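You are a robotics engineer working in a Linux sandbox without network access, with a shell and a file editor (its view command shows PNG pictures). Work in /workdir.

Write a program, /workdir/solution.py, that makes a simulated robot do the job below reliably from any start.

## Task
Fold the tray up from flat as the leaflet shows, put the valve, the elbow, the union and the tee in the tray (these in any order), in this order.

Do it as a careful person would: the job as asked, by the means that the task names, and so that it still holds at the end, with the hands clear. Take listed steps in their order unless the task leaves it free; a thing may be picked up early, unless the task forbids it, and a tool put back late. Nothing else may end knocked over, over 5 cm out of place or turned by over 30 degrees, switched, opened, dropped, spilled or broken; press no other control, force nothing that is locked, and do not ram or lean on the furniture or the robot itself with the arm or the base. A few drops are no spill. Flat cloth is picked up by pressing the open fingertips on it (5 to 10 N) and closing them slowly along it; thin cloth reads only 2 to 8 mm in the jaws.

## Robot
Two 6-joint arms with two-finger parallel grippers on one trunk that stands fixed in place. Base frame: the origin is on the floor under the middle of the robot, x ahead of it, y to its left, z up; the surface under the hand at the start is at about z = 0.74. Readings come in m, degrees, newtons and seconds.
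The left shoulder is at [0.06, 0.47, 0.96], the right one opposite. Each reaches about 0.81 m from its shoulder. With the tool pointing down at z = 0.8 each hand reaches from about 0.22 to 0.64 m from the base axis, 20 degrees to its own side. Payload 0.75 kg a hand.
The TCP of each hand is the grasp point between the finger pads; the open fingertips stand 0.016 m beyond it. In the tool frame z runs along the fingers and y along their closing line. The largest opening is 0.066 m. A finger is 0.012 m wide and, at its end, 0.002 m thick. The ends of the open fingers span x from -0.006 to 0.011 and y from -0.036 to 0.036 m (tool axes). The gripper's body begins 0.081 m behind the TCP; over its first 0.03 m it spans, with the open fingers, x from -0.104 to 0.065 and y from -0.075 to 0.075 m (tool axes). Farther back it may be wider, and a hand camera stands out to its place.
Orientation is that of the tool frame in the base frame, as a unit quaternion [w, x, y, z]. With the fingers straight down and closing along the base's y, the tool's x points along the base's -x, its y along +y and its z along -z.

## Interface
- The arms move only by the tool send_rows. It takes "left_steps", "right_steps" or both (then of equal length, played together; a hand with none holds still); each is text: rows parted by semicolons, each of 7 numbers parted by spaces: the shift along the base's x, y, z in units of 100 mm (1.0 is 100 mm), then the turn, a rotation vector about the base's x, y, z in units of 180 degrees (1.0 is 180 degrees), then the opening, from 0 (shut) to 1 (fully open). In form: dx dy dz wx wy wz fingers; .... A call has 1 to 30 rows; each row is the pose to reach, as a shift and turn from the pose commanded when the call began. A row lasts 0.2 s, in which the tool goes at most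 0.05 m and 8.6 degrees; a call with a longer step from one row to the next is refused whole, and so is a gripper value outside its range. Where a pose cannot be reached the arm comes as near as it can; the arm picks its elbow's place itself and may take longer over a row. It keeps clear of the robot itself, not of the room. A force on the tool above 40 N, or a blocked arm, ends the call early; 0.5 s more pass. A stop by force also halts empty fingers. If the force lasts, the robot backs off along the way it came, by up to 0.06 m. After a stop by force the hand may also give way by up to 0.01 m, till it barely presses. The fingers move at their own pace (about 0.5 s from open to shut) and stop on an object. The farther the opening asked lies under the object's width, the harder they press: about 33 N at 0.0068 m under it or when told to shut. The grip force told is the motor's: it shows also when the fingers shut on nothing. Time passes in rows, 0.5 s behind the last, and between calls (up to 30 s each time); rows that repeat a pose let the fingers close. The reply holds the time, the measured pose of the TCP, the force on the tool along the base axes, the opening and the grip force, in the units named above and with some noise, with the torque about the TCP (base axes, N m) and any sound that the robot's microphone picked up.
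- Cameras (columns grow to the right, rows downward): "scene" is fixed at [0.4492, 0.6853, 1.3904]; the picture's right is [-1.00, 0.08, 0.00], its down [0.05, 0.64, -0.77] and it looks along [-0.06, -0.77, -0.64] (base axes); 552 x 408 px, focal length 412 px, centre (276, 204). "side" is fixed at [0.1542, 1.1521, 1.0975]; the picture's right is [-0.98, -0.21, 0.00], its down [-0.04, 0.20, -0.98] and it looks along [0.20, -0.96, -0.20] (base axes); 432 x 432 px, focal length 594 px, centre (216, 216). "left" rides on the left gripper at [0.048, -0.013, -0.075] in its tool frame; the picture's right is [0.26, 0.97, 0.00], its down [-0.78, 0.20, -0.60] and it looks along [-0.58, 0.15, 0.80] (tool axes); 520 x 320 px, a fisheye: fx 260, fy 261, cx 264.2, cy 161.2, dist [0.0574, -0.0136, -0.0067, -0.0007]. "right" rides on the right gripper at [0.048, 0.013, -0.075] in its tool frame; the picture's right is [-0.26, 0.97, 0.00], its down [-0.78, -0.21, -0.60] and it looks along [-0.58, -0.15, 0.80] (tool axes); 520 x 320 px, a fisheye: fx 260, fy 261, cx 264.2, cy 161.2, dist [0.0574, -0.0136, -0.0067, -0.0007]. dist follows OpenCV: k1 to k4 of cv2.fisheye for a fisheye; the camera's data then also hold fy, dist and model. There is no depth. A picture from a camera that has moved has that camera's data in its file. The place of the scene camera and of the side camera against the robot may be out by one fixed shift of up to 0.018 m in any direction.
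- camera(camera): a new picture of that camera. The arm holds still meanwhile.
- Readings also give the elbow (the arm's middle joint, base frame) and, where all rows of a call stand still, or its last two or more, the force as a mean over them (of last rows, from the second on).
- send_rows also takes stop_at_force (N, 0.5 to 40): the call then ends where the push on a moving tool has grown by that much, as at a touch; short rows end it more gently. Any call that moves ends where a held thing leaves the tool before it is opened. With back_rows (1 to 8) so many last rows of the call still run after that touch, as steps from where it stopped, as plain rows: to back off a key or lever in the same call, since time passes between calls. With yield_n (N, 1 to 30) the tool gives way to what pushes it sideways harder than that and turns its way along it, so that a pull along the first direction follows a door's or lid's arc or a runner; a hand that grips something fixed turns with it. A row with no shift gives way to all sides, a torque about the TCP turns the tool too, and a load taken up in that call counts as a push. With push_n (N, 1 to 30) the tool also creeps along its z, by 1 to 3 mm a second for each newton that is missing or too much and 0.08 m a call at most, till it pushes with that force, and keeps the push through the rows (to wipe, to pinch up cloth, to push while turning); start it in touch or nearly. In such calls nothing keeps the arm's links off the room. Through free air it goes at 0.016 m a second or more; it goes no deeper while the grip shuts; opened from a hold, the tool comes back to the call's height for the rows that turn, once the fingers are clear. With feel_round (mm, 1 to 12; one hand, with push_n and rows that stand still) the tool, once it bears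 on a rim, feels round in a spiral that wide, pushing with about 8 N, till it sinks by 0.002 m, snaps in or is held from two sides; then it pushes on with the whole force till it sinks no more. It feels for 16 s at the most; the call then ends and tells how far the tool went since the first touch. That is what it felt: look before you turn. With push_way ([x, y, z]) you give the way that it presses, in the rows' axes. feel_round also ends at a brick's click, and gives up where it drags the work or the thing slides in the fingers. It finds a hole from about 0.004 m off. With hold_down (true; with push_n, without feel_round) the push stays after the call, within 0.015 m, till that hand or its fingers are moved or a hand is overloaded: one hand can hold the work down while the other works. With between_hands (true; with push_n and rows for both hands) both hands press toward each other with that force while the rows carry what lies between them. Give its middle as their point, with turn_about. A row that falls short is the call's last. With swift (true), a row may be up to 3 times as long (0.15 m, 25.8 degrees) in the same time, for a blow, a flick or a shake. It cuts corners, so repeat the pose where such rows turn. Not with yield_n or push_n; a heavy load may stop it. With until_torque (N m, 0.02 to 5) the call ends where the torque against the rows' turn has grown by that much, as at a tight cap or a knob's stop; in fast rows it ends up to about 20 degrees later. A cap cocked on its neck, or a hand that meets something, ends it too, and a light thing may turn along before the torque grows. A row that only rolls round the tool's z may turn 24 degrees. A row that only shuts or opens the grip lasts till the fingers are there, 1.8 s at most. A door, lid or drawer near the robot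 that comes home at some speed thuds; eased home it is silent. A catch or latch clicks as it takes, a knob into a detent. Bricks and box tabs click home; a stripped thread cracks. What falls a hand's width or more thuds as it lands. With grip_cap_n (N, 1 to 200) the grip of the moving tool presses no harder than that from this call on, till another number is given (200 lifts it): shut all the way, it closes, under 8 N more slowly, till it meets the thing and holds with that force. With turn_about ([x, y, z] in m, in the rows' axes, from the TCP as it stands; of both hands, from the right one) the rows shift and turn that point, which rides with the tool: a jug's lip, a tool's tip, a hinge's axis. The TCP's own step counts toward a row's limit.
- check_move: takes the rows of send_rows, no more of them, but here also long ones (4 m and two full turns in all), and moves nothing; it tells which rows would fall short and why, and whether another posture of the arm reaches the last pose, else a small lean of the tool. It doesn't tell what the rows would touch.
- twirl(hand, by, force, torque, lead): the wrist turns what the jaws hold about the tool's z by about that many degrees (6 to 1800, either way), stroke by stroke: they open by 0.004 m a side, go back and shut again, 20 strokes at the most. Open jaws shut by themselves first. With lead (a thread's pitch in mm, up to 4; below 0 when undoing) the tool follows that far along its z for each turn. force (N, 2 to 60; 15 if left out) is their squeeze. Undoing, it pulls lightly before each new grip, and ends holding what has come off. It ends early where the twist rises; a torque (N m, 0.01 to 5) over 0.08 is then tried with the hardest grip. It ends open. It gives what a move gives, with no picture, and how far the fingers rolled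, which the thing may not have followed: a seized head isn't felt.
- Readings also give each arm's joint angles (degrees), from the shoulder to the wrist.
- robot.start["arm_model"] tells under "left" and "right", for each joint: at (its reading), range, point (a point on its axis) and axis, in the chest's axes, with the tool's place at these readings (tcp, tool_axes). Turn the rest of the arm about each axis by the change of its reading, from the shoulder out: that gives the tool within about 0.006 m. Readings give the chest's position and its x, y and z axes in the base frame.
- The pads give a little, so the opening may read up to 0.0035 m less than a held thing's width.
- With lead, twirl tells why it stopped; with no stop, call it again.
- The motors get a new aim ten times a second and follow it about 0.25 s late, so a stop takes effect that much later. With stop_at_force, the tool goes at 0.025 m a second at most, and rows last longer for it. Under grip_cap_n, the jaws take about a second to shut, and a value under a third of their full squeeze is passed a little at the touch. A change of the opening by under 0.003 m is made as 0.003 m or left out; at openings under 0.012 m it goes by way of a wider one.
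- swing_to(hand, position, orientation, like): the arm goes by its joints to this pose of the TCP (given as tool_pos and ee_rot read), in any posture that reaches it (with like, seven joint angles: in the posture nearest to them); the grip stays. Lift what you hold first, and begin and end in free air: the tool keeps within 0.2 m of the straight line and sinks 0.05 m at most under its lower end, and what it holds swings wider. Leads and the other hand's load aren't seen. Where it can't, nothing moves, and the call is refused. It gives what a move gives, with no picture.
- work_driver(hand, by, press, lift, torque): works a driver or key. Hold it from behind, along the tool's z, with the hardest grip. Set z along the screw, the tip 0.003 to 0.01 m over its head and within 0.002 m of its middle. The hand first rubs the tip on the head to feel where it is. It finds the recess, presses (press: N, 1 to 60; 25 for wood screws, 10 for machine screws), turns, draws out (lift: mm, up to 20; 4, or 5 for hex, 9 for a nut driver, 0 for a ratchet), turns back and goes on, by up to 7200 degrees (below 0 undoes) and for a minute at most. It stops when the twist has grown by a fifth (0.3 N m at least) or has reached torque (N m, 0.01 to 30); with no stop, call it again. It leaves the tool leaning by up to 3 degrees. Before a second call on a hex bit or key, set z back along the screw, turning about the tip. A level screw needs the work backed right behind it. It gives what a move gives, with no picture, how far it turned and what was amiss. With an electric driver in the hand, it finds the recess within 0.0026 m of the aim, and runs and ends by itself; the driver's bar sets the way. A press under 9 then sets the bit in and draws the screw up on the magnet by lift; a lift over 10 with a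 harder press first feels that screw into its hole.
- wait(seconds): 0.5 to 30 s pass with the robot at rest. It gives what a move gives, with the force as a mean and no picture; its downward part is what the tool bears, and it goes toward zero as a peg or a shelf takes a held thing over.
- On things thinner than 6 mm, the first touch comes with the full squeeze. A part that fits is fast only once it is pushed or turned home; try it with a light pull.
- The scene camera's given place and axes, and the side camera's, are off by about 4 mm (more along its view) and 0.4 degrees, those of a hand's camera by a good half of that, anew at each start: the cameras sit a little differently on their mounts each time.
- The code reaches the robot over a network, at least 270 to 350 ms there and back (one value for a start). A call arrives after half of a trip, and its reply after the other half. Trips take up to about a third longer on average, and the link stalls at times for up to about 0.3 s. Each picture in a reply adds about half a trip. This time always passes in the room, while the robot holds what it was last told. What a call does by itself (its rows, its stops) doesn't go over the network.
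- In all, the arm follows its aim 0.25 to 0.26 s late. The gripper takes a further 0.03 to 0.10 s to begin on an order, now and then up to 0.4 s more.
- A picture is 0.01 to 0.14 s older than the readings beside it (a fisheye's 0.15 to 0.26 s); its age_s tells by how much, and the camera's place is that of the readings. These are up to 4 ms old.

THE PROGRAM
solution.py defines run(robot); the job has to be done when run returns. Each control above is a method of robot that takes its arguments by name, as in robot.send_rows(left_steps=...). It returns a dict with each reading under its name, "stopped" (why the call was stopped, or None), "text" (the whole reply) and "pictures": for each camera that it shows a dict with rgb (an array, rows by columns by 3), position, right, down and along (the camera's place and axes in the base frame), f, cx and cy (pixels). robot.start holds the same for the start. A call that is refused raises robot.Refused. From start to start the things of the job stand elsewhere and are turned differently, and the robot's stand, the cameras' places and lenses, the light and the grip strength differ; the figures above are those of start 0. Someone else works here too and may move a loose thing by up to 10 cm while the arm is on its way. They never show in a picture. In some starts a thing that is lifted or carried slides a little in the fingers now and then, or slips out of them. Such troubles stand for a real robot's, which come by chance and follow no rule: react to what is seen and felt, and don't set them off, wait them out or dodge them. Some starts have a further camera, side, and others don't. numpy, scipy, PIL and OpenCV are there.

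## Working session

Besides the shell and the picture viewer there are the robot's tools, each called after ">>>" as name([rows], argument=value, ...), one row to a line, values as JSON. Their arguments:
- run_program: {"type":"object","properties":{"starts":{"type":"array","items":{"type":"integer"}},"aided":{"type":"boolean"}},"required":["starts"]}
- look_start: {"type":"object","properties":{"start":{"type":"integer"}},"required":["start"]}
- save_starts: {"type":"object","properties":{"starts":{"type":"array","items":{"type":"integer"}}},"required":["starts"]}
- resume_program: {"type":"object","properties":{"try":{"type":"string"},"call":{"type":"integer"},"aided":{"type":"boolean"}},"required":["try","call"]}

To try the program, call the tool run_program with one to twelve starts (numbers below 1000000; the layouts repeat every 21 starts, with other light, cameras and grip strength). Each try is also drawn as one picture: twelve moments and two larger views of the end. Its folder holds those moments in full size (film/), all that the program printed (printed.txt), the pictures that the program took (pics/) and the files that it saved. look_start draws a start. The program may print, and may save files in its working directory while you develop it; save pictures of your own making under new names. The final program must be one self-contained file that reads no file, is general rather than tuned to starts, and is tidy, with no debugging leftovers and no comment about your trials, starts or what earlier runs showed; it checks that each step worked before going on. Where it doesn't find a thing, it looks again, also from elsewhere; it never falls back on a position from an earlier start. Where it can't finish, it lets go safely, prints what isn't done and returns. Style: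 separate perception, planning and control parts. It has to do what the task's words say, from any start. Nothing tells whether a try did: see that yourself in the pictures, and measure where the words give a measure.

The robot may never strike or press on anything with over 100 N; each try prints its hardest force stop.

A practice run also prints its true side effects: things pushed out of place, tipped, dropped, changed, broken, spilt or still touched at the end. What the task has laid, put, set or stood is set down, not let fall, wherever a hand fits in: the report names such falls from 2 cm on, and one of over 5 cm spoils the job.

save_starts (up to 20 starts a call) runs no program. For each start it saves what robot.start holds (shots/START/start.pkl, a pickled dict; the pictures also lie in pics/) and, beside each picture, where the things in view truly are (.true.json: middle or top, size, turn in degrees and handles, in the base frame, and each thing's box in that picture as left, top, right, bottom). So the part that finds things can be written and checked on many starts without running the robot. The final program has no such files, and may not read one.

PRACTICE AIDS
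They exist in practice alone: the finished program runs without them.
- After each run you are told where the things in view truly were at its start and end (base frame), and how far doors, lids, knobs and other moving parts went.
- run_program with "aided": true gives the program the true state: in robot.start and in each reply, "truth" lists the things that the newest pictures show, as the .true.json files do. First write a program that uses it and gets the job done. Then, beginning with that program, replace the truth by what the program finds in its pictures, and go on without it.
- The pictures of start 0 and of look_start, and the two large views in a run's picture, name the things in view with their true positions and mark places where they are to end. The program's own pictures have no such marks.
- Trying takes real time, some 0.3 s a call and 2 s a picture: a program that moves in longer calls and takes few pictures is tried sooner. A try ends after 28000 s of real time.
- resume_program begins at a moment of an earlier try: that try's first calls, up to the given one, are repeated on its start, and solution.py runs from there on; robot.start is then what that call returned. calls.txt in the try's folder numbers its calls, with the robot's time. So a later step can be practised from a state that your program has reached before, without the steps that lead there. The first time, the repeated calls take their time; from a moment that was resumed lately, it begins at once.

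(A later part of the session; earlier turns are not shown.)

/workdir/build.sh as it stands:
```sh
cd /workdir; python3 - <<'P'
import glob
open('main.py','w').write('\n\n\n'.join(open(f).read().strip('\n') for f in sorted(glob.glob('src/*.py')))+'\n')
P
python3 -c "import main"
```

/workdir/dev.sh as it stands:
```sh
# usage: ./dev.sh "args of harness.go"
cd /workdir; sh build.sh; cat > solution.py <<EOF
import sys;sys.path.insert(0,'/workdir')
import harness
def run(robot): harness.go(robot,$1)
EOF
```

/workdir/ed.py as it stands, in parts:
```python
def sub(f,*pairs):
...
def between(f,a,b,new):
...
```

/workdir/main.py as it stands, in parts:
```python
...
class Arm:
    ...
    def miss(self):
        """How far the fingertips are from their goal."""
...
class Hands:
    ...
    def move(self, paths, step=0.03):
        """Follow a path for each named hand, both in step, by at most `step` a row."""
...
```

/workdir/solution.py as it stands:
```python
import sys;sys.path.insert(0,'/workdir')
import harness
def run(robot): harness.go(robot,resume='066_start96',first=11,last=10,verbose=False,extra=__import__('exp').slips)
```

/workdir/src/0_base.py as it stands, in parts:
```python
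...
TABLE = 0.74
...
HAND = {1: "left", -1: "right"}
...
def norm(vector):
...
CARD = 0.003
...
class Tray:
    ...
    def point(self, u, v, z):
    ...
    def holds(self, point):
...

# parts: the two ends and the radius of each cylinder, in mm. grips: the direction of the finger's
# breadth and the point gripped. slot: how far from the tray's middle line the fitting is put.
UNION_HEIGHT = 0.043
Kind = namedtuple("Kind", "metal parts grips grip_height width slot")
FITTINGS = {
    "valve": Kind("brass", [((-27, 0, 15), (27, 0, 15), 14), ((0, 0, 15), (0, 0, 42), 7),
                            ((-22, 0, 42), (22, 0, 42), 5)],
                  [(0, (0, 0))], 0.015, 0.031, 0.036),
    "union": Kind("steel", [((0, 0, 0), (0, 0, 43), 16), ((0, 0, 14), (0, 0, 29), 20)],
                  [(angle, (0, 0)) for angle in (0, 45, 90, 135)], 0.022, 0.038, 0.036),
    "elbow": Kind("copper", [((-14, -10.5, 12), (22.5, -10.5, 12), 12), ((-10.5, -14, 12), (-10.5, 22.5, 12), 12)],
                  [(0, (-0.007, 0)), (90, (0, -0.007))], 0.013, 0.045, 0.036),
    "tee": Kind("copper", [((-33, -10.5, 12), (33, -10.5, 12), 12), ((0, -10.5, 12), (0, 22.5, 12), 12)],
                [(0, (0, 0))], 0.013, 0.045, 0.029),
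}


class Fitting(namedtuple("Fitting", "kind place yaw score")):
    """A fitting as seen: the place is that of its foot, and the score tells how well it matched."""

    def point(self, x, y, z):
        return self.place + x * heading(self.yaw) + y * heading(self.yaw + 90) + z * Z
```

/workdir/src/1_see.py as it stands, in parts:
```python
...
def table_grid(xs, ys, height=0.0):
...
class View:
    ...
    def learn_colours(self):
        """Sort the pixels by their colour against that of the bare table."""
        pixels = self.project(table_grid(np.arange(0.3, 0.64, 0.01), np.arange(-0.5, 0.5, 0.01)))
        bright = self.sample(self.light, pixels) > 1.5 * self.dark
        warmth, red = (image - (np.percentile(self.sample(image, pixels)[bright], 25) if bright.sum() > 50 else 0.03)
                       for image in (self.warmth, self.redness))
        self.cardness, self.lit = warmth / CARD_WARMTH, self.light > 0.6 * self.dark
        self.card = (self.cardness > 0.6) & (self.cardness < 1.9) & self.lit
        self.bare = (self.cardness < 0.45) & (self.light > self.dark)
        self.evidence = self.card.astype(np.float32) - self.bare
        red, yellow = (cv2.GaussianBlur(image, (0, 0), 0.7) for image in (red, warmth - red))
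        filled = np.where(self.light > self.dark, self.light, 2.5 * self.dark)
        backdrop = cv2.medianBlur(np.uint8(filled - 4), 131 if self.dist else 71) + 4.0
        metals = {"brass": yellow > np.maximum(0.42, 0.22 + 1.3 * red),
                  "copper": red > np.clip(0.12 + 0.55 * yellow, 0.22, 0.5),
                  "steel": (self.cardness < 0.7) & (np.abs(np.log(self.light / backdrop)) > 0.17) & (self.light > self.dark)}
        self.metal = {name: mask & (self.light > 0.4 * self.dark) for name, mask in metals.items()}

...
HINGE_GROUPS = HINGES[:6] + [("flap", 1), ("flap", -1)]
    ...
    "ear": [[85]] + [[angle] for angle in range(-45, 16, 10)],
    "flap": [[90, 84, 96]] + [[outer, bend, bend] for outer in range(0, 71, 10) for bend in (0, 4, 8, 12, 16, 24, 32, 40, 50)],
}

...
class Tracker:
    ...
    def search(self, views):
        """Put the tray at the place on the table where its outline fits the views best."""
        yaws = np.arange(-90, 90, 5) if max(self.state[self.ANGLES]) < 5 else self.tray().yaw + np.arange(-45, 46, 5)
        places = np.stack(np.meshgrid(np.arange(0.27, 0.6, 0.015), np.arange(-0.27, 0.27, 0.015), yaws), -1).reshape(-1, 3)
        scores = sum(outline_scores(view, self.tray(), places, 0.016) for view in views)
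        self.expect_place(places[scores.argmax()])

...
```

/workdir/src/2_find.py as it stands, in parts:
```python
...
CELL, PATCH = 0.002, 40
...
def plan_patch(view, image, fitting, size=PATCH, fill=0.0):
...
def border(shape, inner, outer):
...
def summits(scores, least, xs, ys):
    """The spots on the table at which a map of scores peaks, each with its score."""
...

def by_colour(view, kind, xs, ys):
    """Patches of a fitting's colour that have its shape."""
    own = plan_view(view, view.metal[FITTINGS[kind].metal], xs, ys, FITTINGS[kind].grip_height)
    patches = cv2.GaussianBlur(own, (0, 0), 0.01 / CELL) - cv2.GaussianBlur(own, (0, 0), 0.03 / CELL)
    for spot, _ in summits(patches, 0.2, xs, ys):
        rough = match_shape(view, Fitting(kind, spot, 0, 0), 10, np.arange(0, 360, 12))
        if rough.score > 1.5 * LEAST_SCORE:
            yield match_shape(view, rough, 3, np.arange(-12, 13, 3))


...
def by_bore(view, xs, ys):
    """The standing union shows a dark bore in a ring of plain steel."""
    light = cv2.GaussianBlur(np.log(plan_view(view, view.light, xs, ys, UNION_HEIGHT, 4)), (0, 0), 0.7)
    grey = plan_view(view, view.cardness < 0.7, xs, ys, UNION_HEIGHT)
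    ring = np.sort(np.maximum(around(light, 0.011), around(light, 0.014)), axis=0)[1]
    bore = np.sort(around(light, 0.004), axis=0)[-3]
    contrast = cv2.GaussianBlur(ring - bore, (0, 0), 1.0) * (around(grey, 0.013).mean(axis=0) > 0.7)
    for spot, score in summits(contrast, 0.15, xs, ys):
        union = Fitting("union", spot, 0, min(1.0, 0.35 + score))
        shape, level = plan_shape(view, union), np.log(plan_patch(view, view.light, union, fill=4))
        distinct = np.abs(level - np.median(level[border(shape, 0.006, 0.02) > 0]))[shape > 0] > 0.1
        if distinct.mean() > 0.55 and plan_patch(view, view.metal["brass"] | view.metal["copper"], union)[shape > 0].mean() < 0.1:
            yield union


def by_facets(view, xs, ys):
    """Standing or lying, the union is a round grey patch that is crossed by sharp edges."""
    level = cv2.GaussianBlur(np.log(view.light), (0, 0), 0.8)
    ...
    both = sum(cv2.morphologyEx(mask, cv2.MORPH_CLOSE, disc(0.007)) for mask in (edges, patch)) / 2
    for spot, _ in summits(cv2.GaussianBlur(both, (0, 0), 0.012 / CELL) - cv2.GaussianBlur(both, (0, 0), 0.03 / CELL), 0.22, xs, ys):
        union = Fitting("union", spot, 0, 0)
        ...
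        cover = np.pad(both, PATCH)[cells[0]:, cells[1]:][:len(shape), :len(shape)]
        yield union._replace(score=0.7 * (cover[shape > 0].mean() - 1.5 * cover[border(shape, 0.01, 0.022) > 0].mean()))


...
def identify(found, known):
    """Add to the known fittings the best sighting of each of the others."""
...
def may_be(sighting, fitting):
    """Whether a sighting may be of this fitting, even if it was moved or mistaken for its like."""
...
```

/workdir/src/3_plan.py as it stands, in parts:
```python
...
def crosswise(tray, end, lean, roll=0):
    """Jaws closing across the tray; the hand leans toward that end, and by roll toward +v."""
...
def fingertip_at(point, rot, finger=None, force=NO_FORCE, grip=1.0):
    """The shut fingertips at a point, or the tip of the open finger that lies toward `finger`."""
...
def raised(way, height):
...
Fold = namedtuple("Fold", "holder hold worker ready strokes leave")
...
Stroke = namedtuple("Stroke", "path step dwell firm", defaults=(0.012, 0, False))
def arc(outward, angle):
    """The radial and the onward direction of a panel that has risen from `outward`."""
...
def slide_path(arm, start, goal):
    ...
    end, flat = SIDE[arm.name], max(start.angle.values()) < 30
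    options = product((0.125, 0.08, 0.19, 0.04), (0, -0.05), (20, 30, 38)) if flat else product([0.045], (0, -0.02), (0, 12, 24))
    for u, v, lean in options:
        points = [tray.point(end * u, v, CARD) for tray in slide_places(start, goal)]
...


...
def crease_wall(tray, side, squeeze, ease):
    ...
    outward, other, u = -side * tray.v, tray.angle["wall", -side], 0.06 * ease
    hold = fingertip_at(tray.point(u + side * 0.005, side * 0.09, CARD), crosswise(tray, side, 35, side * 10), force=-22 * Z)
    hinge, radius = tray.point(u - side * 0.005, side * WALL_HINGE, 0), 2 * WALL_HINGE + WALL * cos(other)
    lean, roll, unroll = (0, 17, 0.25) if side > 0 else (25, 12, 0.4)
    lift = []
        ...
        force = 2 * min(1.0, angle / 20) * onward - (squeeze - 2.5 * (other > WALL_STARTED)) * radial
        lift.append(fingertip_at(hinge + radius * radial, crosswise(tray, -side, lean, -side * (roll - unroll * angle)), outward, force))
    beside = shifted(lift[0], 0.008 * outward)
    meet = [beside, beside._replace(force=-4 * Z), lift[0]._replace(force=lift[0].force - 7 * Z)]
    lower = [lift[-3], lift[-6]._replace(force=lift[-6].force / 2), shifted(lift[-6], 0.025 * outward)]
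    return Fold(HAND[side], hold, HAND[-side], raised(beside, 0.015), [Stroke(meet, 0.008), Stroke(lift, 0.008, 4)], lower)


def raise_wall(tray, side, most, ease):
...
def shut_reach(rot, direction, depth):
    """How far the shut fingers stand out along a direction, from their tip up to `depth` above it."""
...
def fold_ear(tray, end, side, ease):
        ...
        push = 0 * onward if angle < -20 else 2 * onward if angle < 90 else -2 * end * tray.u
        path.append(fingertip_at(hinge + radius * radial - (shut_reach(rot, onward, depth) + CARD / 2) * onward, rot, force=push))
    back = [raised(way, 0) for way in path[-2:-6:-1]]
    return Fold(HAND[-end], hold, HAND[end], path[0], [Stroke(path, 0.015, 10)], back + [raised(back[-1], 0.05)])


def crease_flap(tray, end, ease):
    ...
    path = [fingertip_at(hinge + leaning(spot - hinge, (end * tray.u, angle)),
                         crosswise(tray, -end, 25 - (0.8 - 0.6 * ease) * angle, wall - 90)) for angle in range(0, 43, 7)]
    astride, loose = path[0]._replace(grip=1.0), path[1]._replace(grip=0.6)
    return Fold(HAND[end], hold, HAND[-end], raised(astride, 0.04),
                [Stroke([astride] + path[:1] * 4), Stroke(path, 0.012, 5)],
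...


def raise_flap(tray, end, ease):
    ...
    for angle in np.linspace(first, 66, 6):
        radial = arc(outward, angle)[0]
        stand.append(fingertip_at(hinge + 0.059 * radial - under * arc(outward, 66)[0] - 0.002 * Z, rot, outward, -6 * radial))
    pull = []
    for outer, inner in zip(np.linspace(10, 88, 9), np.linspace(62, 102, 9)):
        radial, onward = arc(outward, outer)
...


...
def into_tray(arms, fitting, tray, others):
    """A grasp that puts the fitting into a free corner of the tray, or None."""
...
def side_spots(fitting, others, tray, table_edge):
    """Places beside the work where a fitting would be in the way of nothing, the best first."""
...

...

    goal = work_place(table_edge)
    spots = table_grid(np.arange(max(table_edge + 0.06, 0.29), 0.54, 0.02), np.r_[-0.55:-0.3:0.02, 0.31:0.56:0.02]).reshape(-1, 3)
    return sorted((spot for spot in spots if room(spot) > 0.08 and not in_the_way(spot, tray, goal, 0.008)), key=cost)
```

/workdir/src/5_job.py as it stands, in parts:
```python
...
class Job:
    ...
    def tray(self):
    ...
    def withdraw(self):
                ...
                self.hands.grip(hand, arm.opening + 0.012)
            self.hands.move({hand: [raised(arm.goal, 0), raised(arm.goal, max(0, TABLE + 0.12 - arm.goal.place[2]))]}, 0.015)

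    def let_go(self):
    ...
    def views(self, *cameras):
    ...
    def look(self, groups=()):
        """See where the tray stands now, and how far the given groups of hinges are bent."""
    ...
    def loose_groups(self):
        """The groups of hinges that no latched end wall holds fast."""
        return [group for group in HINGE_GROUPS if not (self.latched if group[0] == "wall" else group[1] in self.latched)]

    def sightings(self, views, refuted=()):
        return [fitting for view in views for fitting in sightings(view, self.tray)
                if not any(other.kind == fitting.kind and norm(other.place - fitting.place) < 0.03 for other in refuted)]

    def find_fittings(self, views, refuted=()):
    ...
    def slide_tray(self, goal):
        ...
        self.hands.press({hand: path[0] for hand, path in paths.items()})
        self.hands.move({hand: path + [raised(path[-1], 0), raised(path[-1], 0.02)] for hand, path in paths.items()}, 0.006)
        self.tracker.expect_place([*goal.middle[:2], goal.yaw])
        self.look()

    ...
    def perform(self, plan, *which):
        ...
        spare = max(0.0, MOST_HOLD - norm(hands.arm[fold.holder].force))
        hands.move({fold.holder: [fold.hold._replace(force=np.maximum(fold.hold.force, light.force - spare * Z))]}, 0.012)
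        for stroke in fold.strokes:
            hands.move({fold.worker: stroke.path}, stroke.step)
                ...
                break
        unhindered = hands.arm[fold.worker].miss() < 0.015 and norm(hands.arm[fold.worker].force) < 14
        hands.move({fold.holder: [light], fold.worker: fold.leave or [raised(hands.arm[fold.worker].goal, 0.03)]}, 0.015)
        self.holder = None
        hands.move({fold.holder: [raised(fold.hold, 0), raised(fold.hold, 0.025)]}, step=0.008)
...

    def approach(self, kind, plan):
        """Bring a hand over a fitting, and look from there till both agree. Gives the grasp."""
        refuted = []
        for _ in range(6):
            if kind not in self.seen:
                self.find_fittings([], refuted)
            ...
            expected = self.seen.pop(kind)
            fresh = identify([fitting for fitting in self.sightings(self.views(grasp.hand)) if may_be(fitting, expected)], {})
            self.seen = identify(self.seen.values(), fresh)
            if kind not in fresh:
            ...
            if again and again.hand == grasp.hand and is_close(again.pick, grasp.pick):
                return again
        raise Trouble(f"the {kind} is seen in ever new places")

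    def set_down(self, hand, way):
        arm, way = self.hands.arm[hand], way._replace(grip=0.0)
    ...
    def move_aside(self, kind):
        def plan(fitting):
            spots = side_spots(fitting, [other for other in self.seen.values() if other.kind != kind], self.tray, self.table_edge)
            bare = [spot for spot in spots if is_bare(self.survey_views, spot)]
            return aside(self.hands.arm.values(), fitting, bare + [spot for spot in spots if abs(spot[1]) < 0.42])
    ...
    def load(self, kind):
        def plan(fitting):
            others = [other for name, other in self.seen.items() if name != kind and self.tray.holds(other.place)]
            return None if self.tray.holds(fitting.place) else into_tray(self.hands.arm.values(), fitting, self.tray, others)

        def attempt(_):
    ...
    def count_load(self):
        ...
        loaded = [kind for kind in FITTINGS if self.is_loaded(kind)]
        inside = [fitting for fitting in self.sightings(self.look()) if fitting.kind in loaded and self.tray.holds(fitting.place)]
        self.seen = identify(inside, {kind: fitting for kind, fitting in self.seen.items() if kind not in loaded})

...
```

```bash
cd /workdir && cp -r src src_v2 && python3 - <<'E'
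from ed import *
between('src/0_base.py','# parts: the two ends','class Fitting(','''UNION_HEIGHT = 0.043

# parts: the two ends and the radius of each cylinder, in mm. grips: the direction of the finger's
# breadth and the point gripped. slot: how far from the tray's middle line the fitting is put.
Kind = namedtuple("Kind", "metal parts grips grip_height slot")
FITTINGS = {
    "valve": Kind("brass", [((-27, 0, 15), (27, 0, 15), 14), ((0, 0, 15), (0, 0, 42), 7),
                            ((-22, 0, 42), (22, 0, 42), 5)],
                  [(0, (0, 0))], 0.015, 0.036),
    "union": Kind("steel", [((0, 0, 0), (0, 0, 43), 16), ((0, 0, 14), (0, 0, 29), 20)],
                  [(angle, (0, 0)) for angle in (0, 45, 90, 135)], 0.022, 0.036),
    "elbow": Kind("copper", [((-14, -10.5, 12), (22.5, -10.5, 12), 12), ((-10.5, -14, 12), (-10.5, 22.5, 12), 12)],
                  [(0, (-0.007, 0)), (90, (0, -0.007))], 0.013, 0.036),
    "tee": Kind("copper", [((-33, -10.5, 12), (33, -10.5, 12), 12), ((0, -10.5, 12), (0, 22.5, 12), 12)],
                [(0, (0, 0))], 0.013, 0.029),
}


''')
sub('src/1_see.py',
('''        metals = {"brass": yellow > np.maximum(0.42, 0.22 + 1.3 * red),
''','''        stands_out = np.abs(np.log(self.light / backdrop)) > 0.17
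        metals = {"brass": yellow > np.maximum(0.42, 0.22 + 1.3 * red),
'''),
('''(self.cardness < 0.7) & (np.abs(np.log(self.light / backdrop)) > 0.17) & (self.light > self.dark)}''','''(self.cardness < 0.7) & stands_out & (self.light > self.dark)}'''),
('''[[90, 84, 96]] + [[outer, bend, bend] for outer in range(0, 71, 10) for bend in (0, 4, 8, 12, 16, 24, 32, 40, 50)],''','''[[90, 84, 96]] + [[outer, bend, bend] for outer in range(0, 71, 10)
                              for bend in (0, 4, 8, 12, 16, 24, 32, 40, 50)],'''),
('''        yaws = np.arange(-90, 90, 5) if max(self.state[self.ANGLES]) < 5 else self.tray().yaw + np.arange(-45, 46, 5)
        places = np.stack(np.meshgrid(np.arange(0.27, 0.6, 0.015), np.arange(-0.27, 0.27, 0.015), yaws), -1).reshape(-1, 3)
''','''        flat = max(self.state[self.ANGLES]) < 5
        xs, ys = np.arange(0.27, 0.6, 0.015), np.arange(-0.27, 0.27, 0.015)
        yaws = np.arange(-90, 90, 5) if flat else self.tray().yaw + np.arange(-45, 46, 5)
        places = np.stack(np.meshgrid(xs, ys, yaws), -1).reshape(-1, 3)
'''))
sub('src/2_find.py',
('''def by_colour(''','''def patches(image, size):
    """How much more of a mask lies near each cell than in its wider surroundings."""
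    return cv2.GaussianBlur(image, (0, 0), size / CELL) - cv2.GaussianBlur(image, (0, 0), 0.03 / CELL)


def by_colour('''),
('''    patches = cv2.GaussianBlur(own, (0, 0), 0.01 / CELL) - cv2.GaussianBlur(own, (0, 0), 0.03 / CELL)
    for spot, _ in summits(patches, 0.2, xs, ys):''','''    for spot, _ in summits(patches(own, 0.01), 0.2, xs, ys):'''),
('''summits(cv2.GaussianBlur(both, (0, 0), 0.012 / CELL) - cv2.GaussianBlur(both, (0, 0), 0.03 / CELL), 0.22, xs, ys)''','''summits(patches(both, 0.012), 0.22, xs, ys)'''),
('''        if distinct.mean() > 0.55 and plan_patch(view, view.metal["brass"] | view.metal["copper"], union)[shape > 0].mean() < 0.1:
''','''        coloured = plan_patch(view, view.metal["brass"] | view.metal["copper"], union)[shape > 0]
        if distinct.mean() > 0.55 and coloured.mean() < 0.1:
'''),
('''        yield union._replace(score=0.7 * (cover[shape > 0].mean() - 1.5 * cover[border(shape, 0.01, 0.022) > 0].mean()))
''','''        inside, outside = cover[shape > 0].mean(), cover[border(shape, 0.01, 0.022) > 0].mean()
        yield union._replace(score=0.7 * (inside - 1.5 * outside))
'''))
sub('src/3_plan.py',
('''    options = product((0.125, 0.08, 0.19, 0.04), (0, -0.05), (20, 30, 38)) if flat else product([0.045], (0, -0.02), (0, 12, 24))
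    for u, v, lean in options:''','''    options = ((0.125, 0.08, 0.19, 0.04), (0, -0.05), (20, 30, 38)) if flat else ([0.045], (0, -0.02), (0, 12, 24))
    for u, v, lean in product(*options):'''),
('''    hold = fingertip_at(tray.point(u + side * 0.005, side * 0.09, CARD), crosswise(tray, side, 35, side * 10), force=-22 * Z)
''','''    hold = fingertip_at(tray.point(u + side * 0.005, side * 0.09, CARD), crosswise(tray, side, 35, side * 10),
                        force=-22 * Z)
'''),
('''        lift.append(fingertip_at(hinge + radius * radial, crosswise(tray, -side, lean, -side * (roll - unroll * angle)), outward, force))
''','''        rot = crosswise(tray, -side, lean, -side * (roll - unroll * angle))
        lift.append(fingertip_at(hinge + radius * radial, rot, outward, force))
'''),
('''    return Fold(HAND[side], hold, HAND[-side], raised(beside, 0.015), [Stroke(meet, 0.008), Stroke(lift, 0.008, 4)], lower)
''','''    return Fold(HAND[side], hold, HAND[-side], raised(beside, 0.015),
                [Stroke(meet, 0.008), Stroke(lift, 0.008, 4)], lower)
'''),
('''        path.append(fingertip_at(hinge + radius * radial - (shut_reach(rot, onward, depth) + CARD / 2) * onward, rot, force=push))
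''','''        behind = shut_reach(rot, onward, depth) + CARD / 2
        path.append(fingertip_at(hinge + radius * radial - behind * onward, rot, force=push))
'''),
('''                         crosswise(tray, -end, 25 - (0.8 - 0.6 * ease) * angle, wall - 90)) for angle in range(0, 43, 7)]
''','''                         crosswise(tray, -end, 25 - (0.8 - 0.6 * ease) * angle, wall - 90))
            for angle in range(0, 43, 7)]
'''),
('''        radial = arc(outward, angle)[0]
        stand.append(fingertip_at(hinge + 0.059 * radial - under * arc(outward, 66)[0] - 0.002 * Z, rot, outward, -6 * radial))
''','''        radial = arc(outward, angle)[0]
        tip = hinge + 0.059 * radial - under * arc(outward, 66)[0] - 0.002 * Z
        stand.append(fingertip_at(tip, rot, outward, -6 * radial))
'''),
('''    spots = table_grid(np.arange(max(table_edge + 0.06, 0.29), 0.54, 0.02), np.r_[-0.55:-0.3:0.02, 0.31:0.56:0.02]).reshape(-1, 3)
''','''    xs, ys = np.arange(max(table_edge + 0.06, 0.29), 0.54, 0.02), np.r_[-0.55:-0.3:0.02, 0.31:0.56:0.02]
    spots = table_grid(xs, ys).reshape(-1, 3)
'''))
sub('src/5_job.py',
('''            self.hands.move({hand: [raised(arm.goal, 0), raised(arm.goal, max(0, TABLE + 0.12 - arm.goal.place[2]))]}, 0.015)
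''','''            lift = max(0, TABLE + 0.12 - arm.goal.place[2])
            self.hands.move({hand: [raised(arm.goal, 0), raised(arm.goal, lift)]}, 0.015)
'''),
('''        return [group for group in HINGE_GROUPS if not (self.latched if group[0] == "wall" else group[1] in self.latched)]
''','''        return [group for group in HINGE_GROUPS
                if not (self.latched if group[0] == "wall" else group[1] in self.latched)]
'''),
('''        return [fitting for view in views for fitting in sightings(view, self.tray)
                if not any(other.kind == fitting.kind and norm(other.place - fitting.place) < 0.03 for other in refuted)]
''','''        """What looks like a fitting in these views, but for sightings that a closer look has refuted."""
        def is_refuted(fitting):
            return any(other.kind == fitting.kind and norm(other.place - fitting.place) < 0.03 for other in refuted)

        return [fitting for view in views for fitting in sightings(view, self.tray) if not is_refuted(fitting)]
'''),
('''        self.hands.move({hand: path + [raised(path[-1], 0), raised(path[-1], 0.02)] for hand, path in paths.items()}, 0.006)
''','''        self.hands.move({hand: path + [raised(path[-1], 0), raised(path[-1], 0.02)]
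                         for hand, path in paths.items()}, 0.006)
'''),
('''        hands.move({fold.holder: [fold.hold._replace(force=np.maximum(fold.hold.force, light.force - spare * Z))]}, 0.012)
''','''        firm = fold.hold._replace(force=np.maximum(fold.hold.force, light.force - spare * Z))
        hands.move({fold.holder: [firm]}, 0.012)
'''),
('''        unhindered = hands.arm[fold.worker].miss() < 0.015 and norm(hands.arm[fold.worker].force) < 14
        hands.move({fold.holder: [light], fold.worker: fold.leave or [raised(hands.arm[fold.worker].goal, 0.03)]}, 0.015)
''','''        worker = hands.arm[fold.worker]
        unhindered = worker.miss() < 0.015 and norm(worker.force) < 14
        hands.move({fold.holder: [light], fold.worker: fold.leave or [raised(worker.goal, 0.03)]}, 0.015)
'''),
('''        refuted = []
        for _ in range(6):''','''        refuted = []
        for number in range(6):'''),
('''            fresh = identify([fitting for fitting in self.sightings(self.views(grasp.hand)) if may_be(fitting, expected)], {})
''','''            found = self.sightings(self.views(grasp.hand))
            fresh = identify([fitting for fitting in found if may_be(fitting, expected)], {})
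'''),
('''                return again
        raise''','''                return again
            if number >= 2 and norm(fresh[kind].place - expected.place) < 0.008:
                return grasp
        raise'''),
('''"""Bring a hand over a fitting, and look from there till both agree. Gives the grasp."""''','''"""Bring a hand over a fitting, and look from there till both agree. Gives the grasp.

        A toppled fitting seems turned differently from every side; it is taken once its place holds steady.
        """'''),
('''            spots = side_spots(fitting, [other for other in self.seen.values() if other.kind != kind], self.tray, self.table_edge)
''','''            spots = side_spots(fitting, self.others(kind), self.tray, self.table_edge)
'''),
('''            others = [other for name, other in self.seen.items() if name != kind and self.tray.holds(other.place)]
            return None if self.tray.holds(fitting.place) else into_tray(self.hands.arm.values(), fitting, self.tray, others)
''','''            if self.tray.holds(fitting.place):
                return None
            inside = [other for other in self.others(kind) if self.tray.holds(other.place)]
            return into_tray(self.hands.arm.values(), fitting, self.tray, inside)
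'''),
('''    def approach(self, kind, plan):''','''    def others(self, kind):
        return [fitting for fitting in self.seen.values() if fitting.kind != kind]

    def approach(self, kind, plan):'''),
('''        inside = [fitting for fitting in self.sightings(self.look()) if fitting.kind in loaded and self.tray.holds(fitting.place)]
''','''        found = self.sightings(self.look())
        inside = [fitting for fitting in found if fitting.kind in loaded and self.tray.holds(fitting.place)]
'''))
E
sh build.sh; awk 'length>120{print FILENAME":"FNR": "length}' src/*.py; grep -n "\.width" *.py | head
```

```text
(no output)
```

```bash
cd /workdir
sh dev.sh "verbose=False"; cat solution.py; cat brief.py
```

```text
import sys;sys.path.insert(0,'/workdir')
import harness
def run(robot): harness.go(robot,verbose=False)
import sys,glob,re
"brief.py RUN: one block per start: folds done, setbacks, finds"
for r in sorted(glob.glob(f'/workdir/runs/{sys.argv[1]}*')):
    L=open(r+'/log.txt').read().split('\n');o=[];odd=[];worst=0;low=9
    for l in L:
        if l.startswith('-- perform'):
            w=l.split()[2].split('_');o.append(w[0][0]+w[1][0] if w[0] not in('roll','pinch','press') else w[0].upper())
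        elif 'click' in l:o.append('*'*l.count('click'))
        elif l.startswith(('Setback','Passing','GIVEUP','CRASH','UNDONE')) or '!!' in l and 'held thing' not in l and 'stops so' not in l:odd.append(l.strip()[:100])
        elif 'held thing' in l:o.append('s'+l.split()[1])
        elif ' FIND ' in l:
            for s,e in re.findall(r'(\d\.\d\d) \([-0-9 ]*\) err (\d+)',l):worst=max(worst,int(e));low=min(low,float(s))
        elif ' FIT False' in l:odd.append(l[:30])
        for m in re.finditer(r'[FH]=\[(.*?)\]',l):
            f=sum(float(x)**2 for x in m.group(1).split())**.5
            if f>34:odd.append('F%.0f@%s'%(f,l.split()[0]))
    print(r[-12:],*o,'| find err',worst,'score',low,'|',*odd)
```

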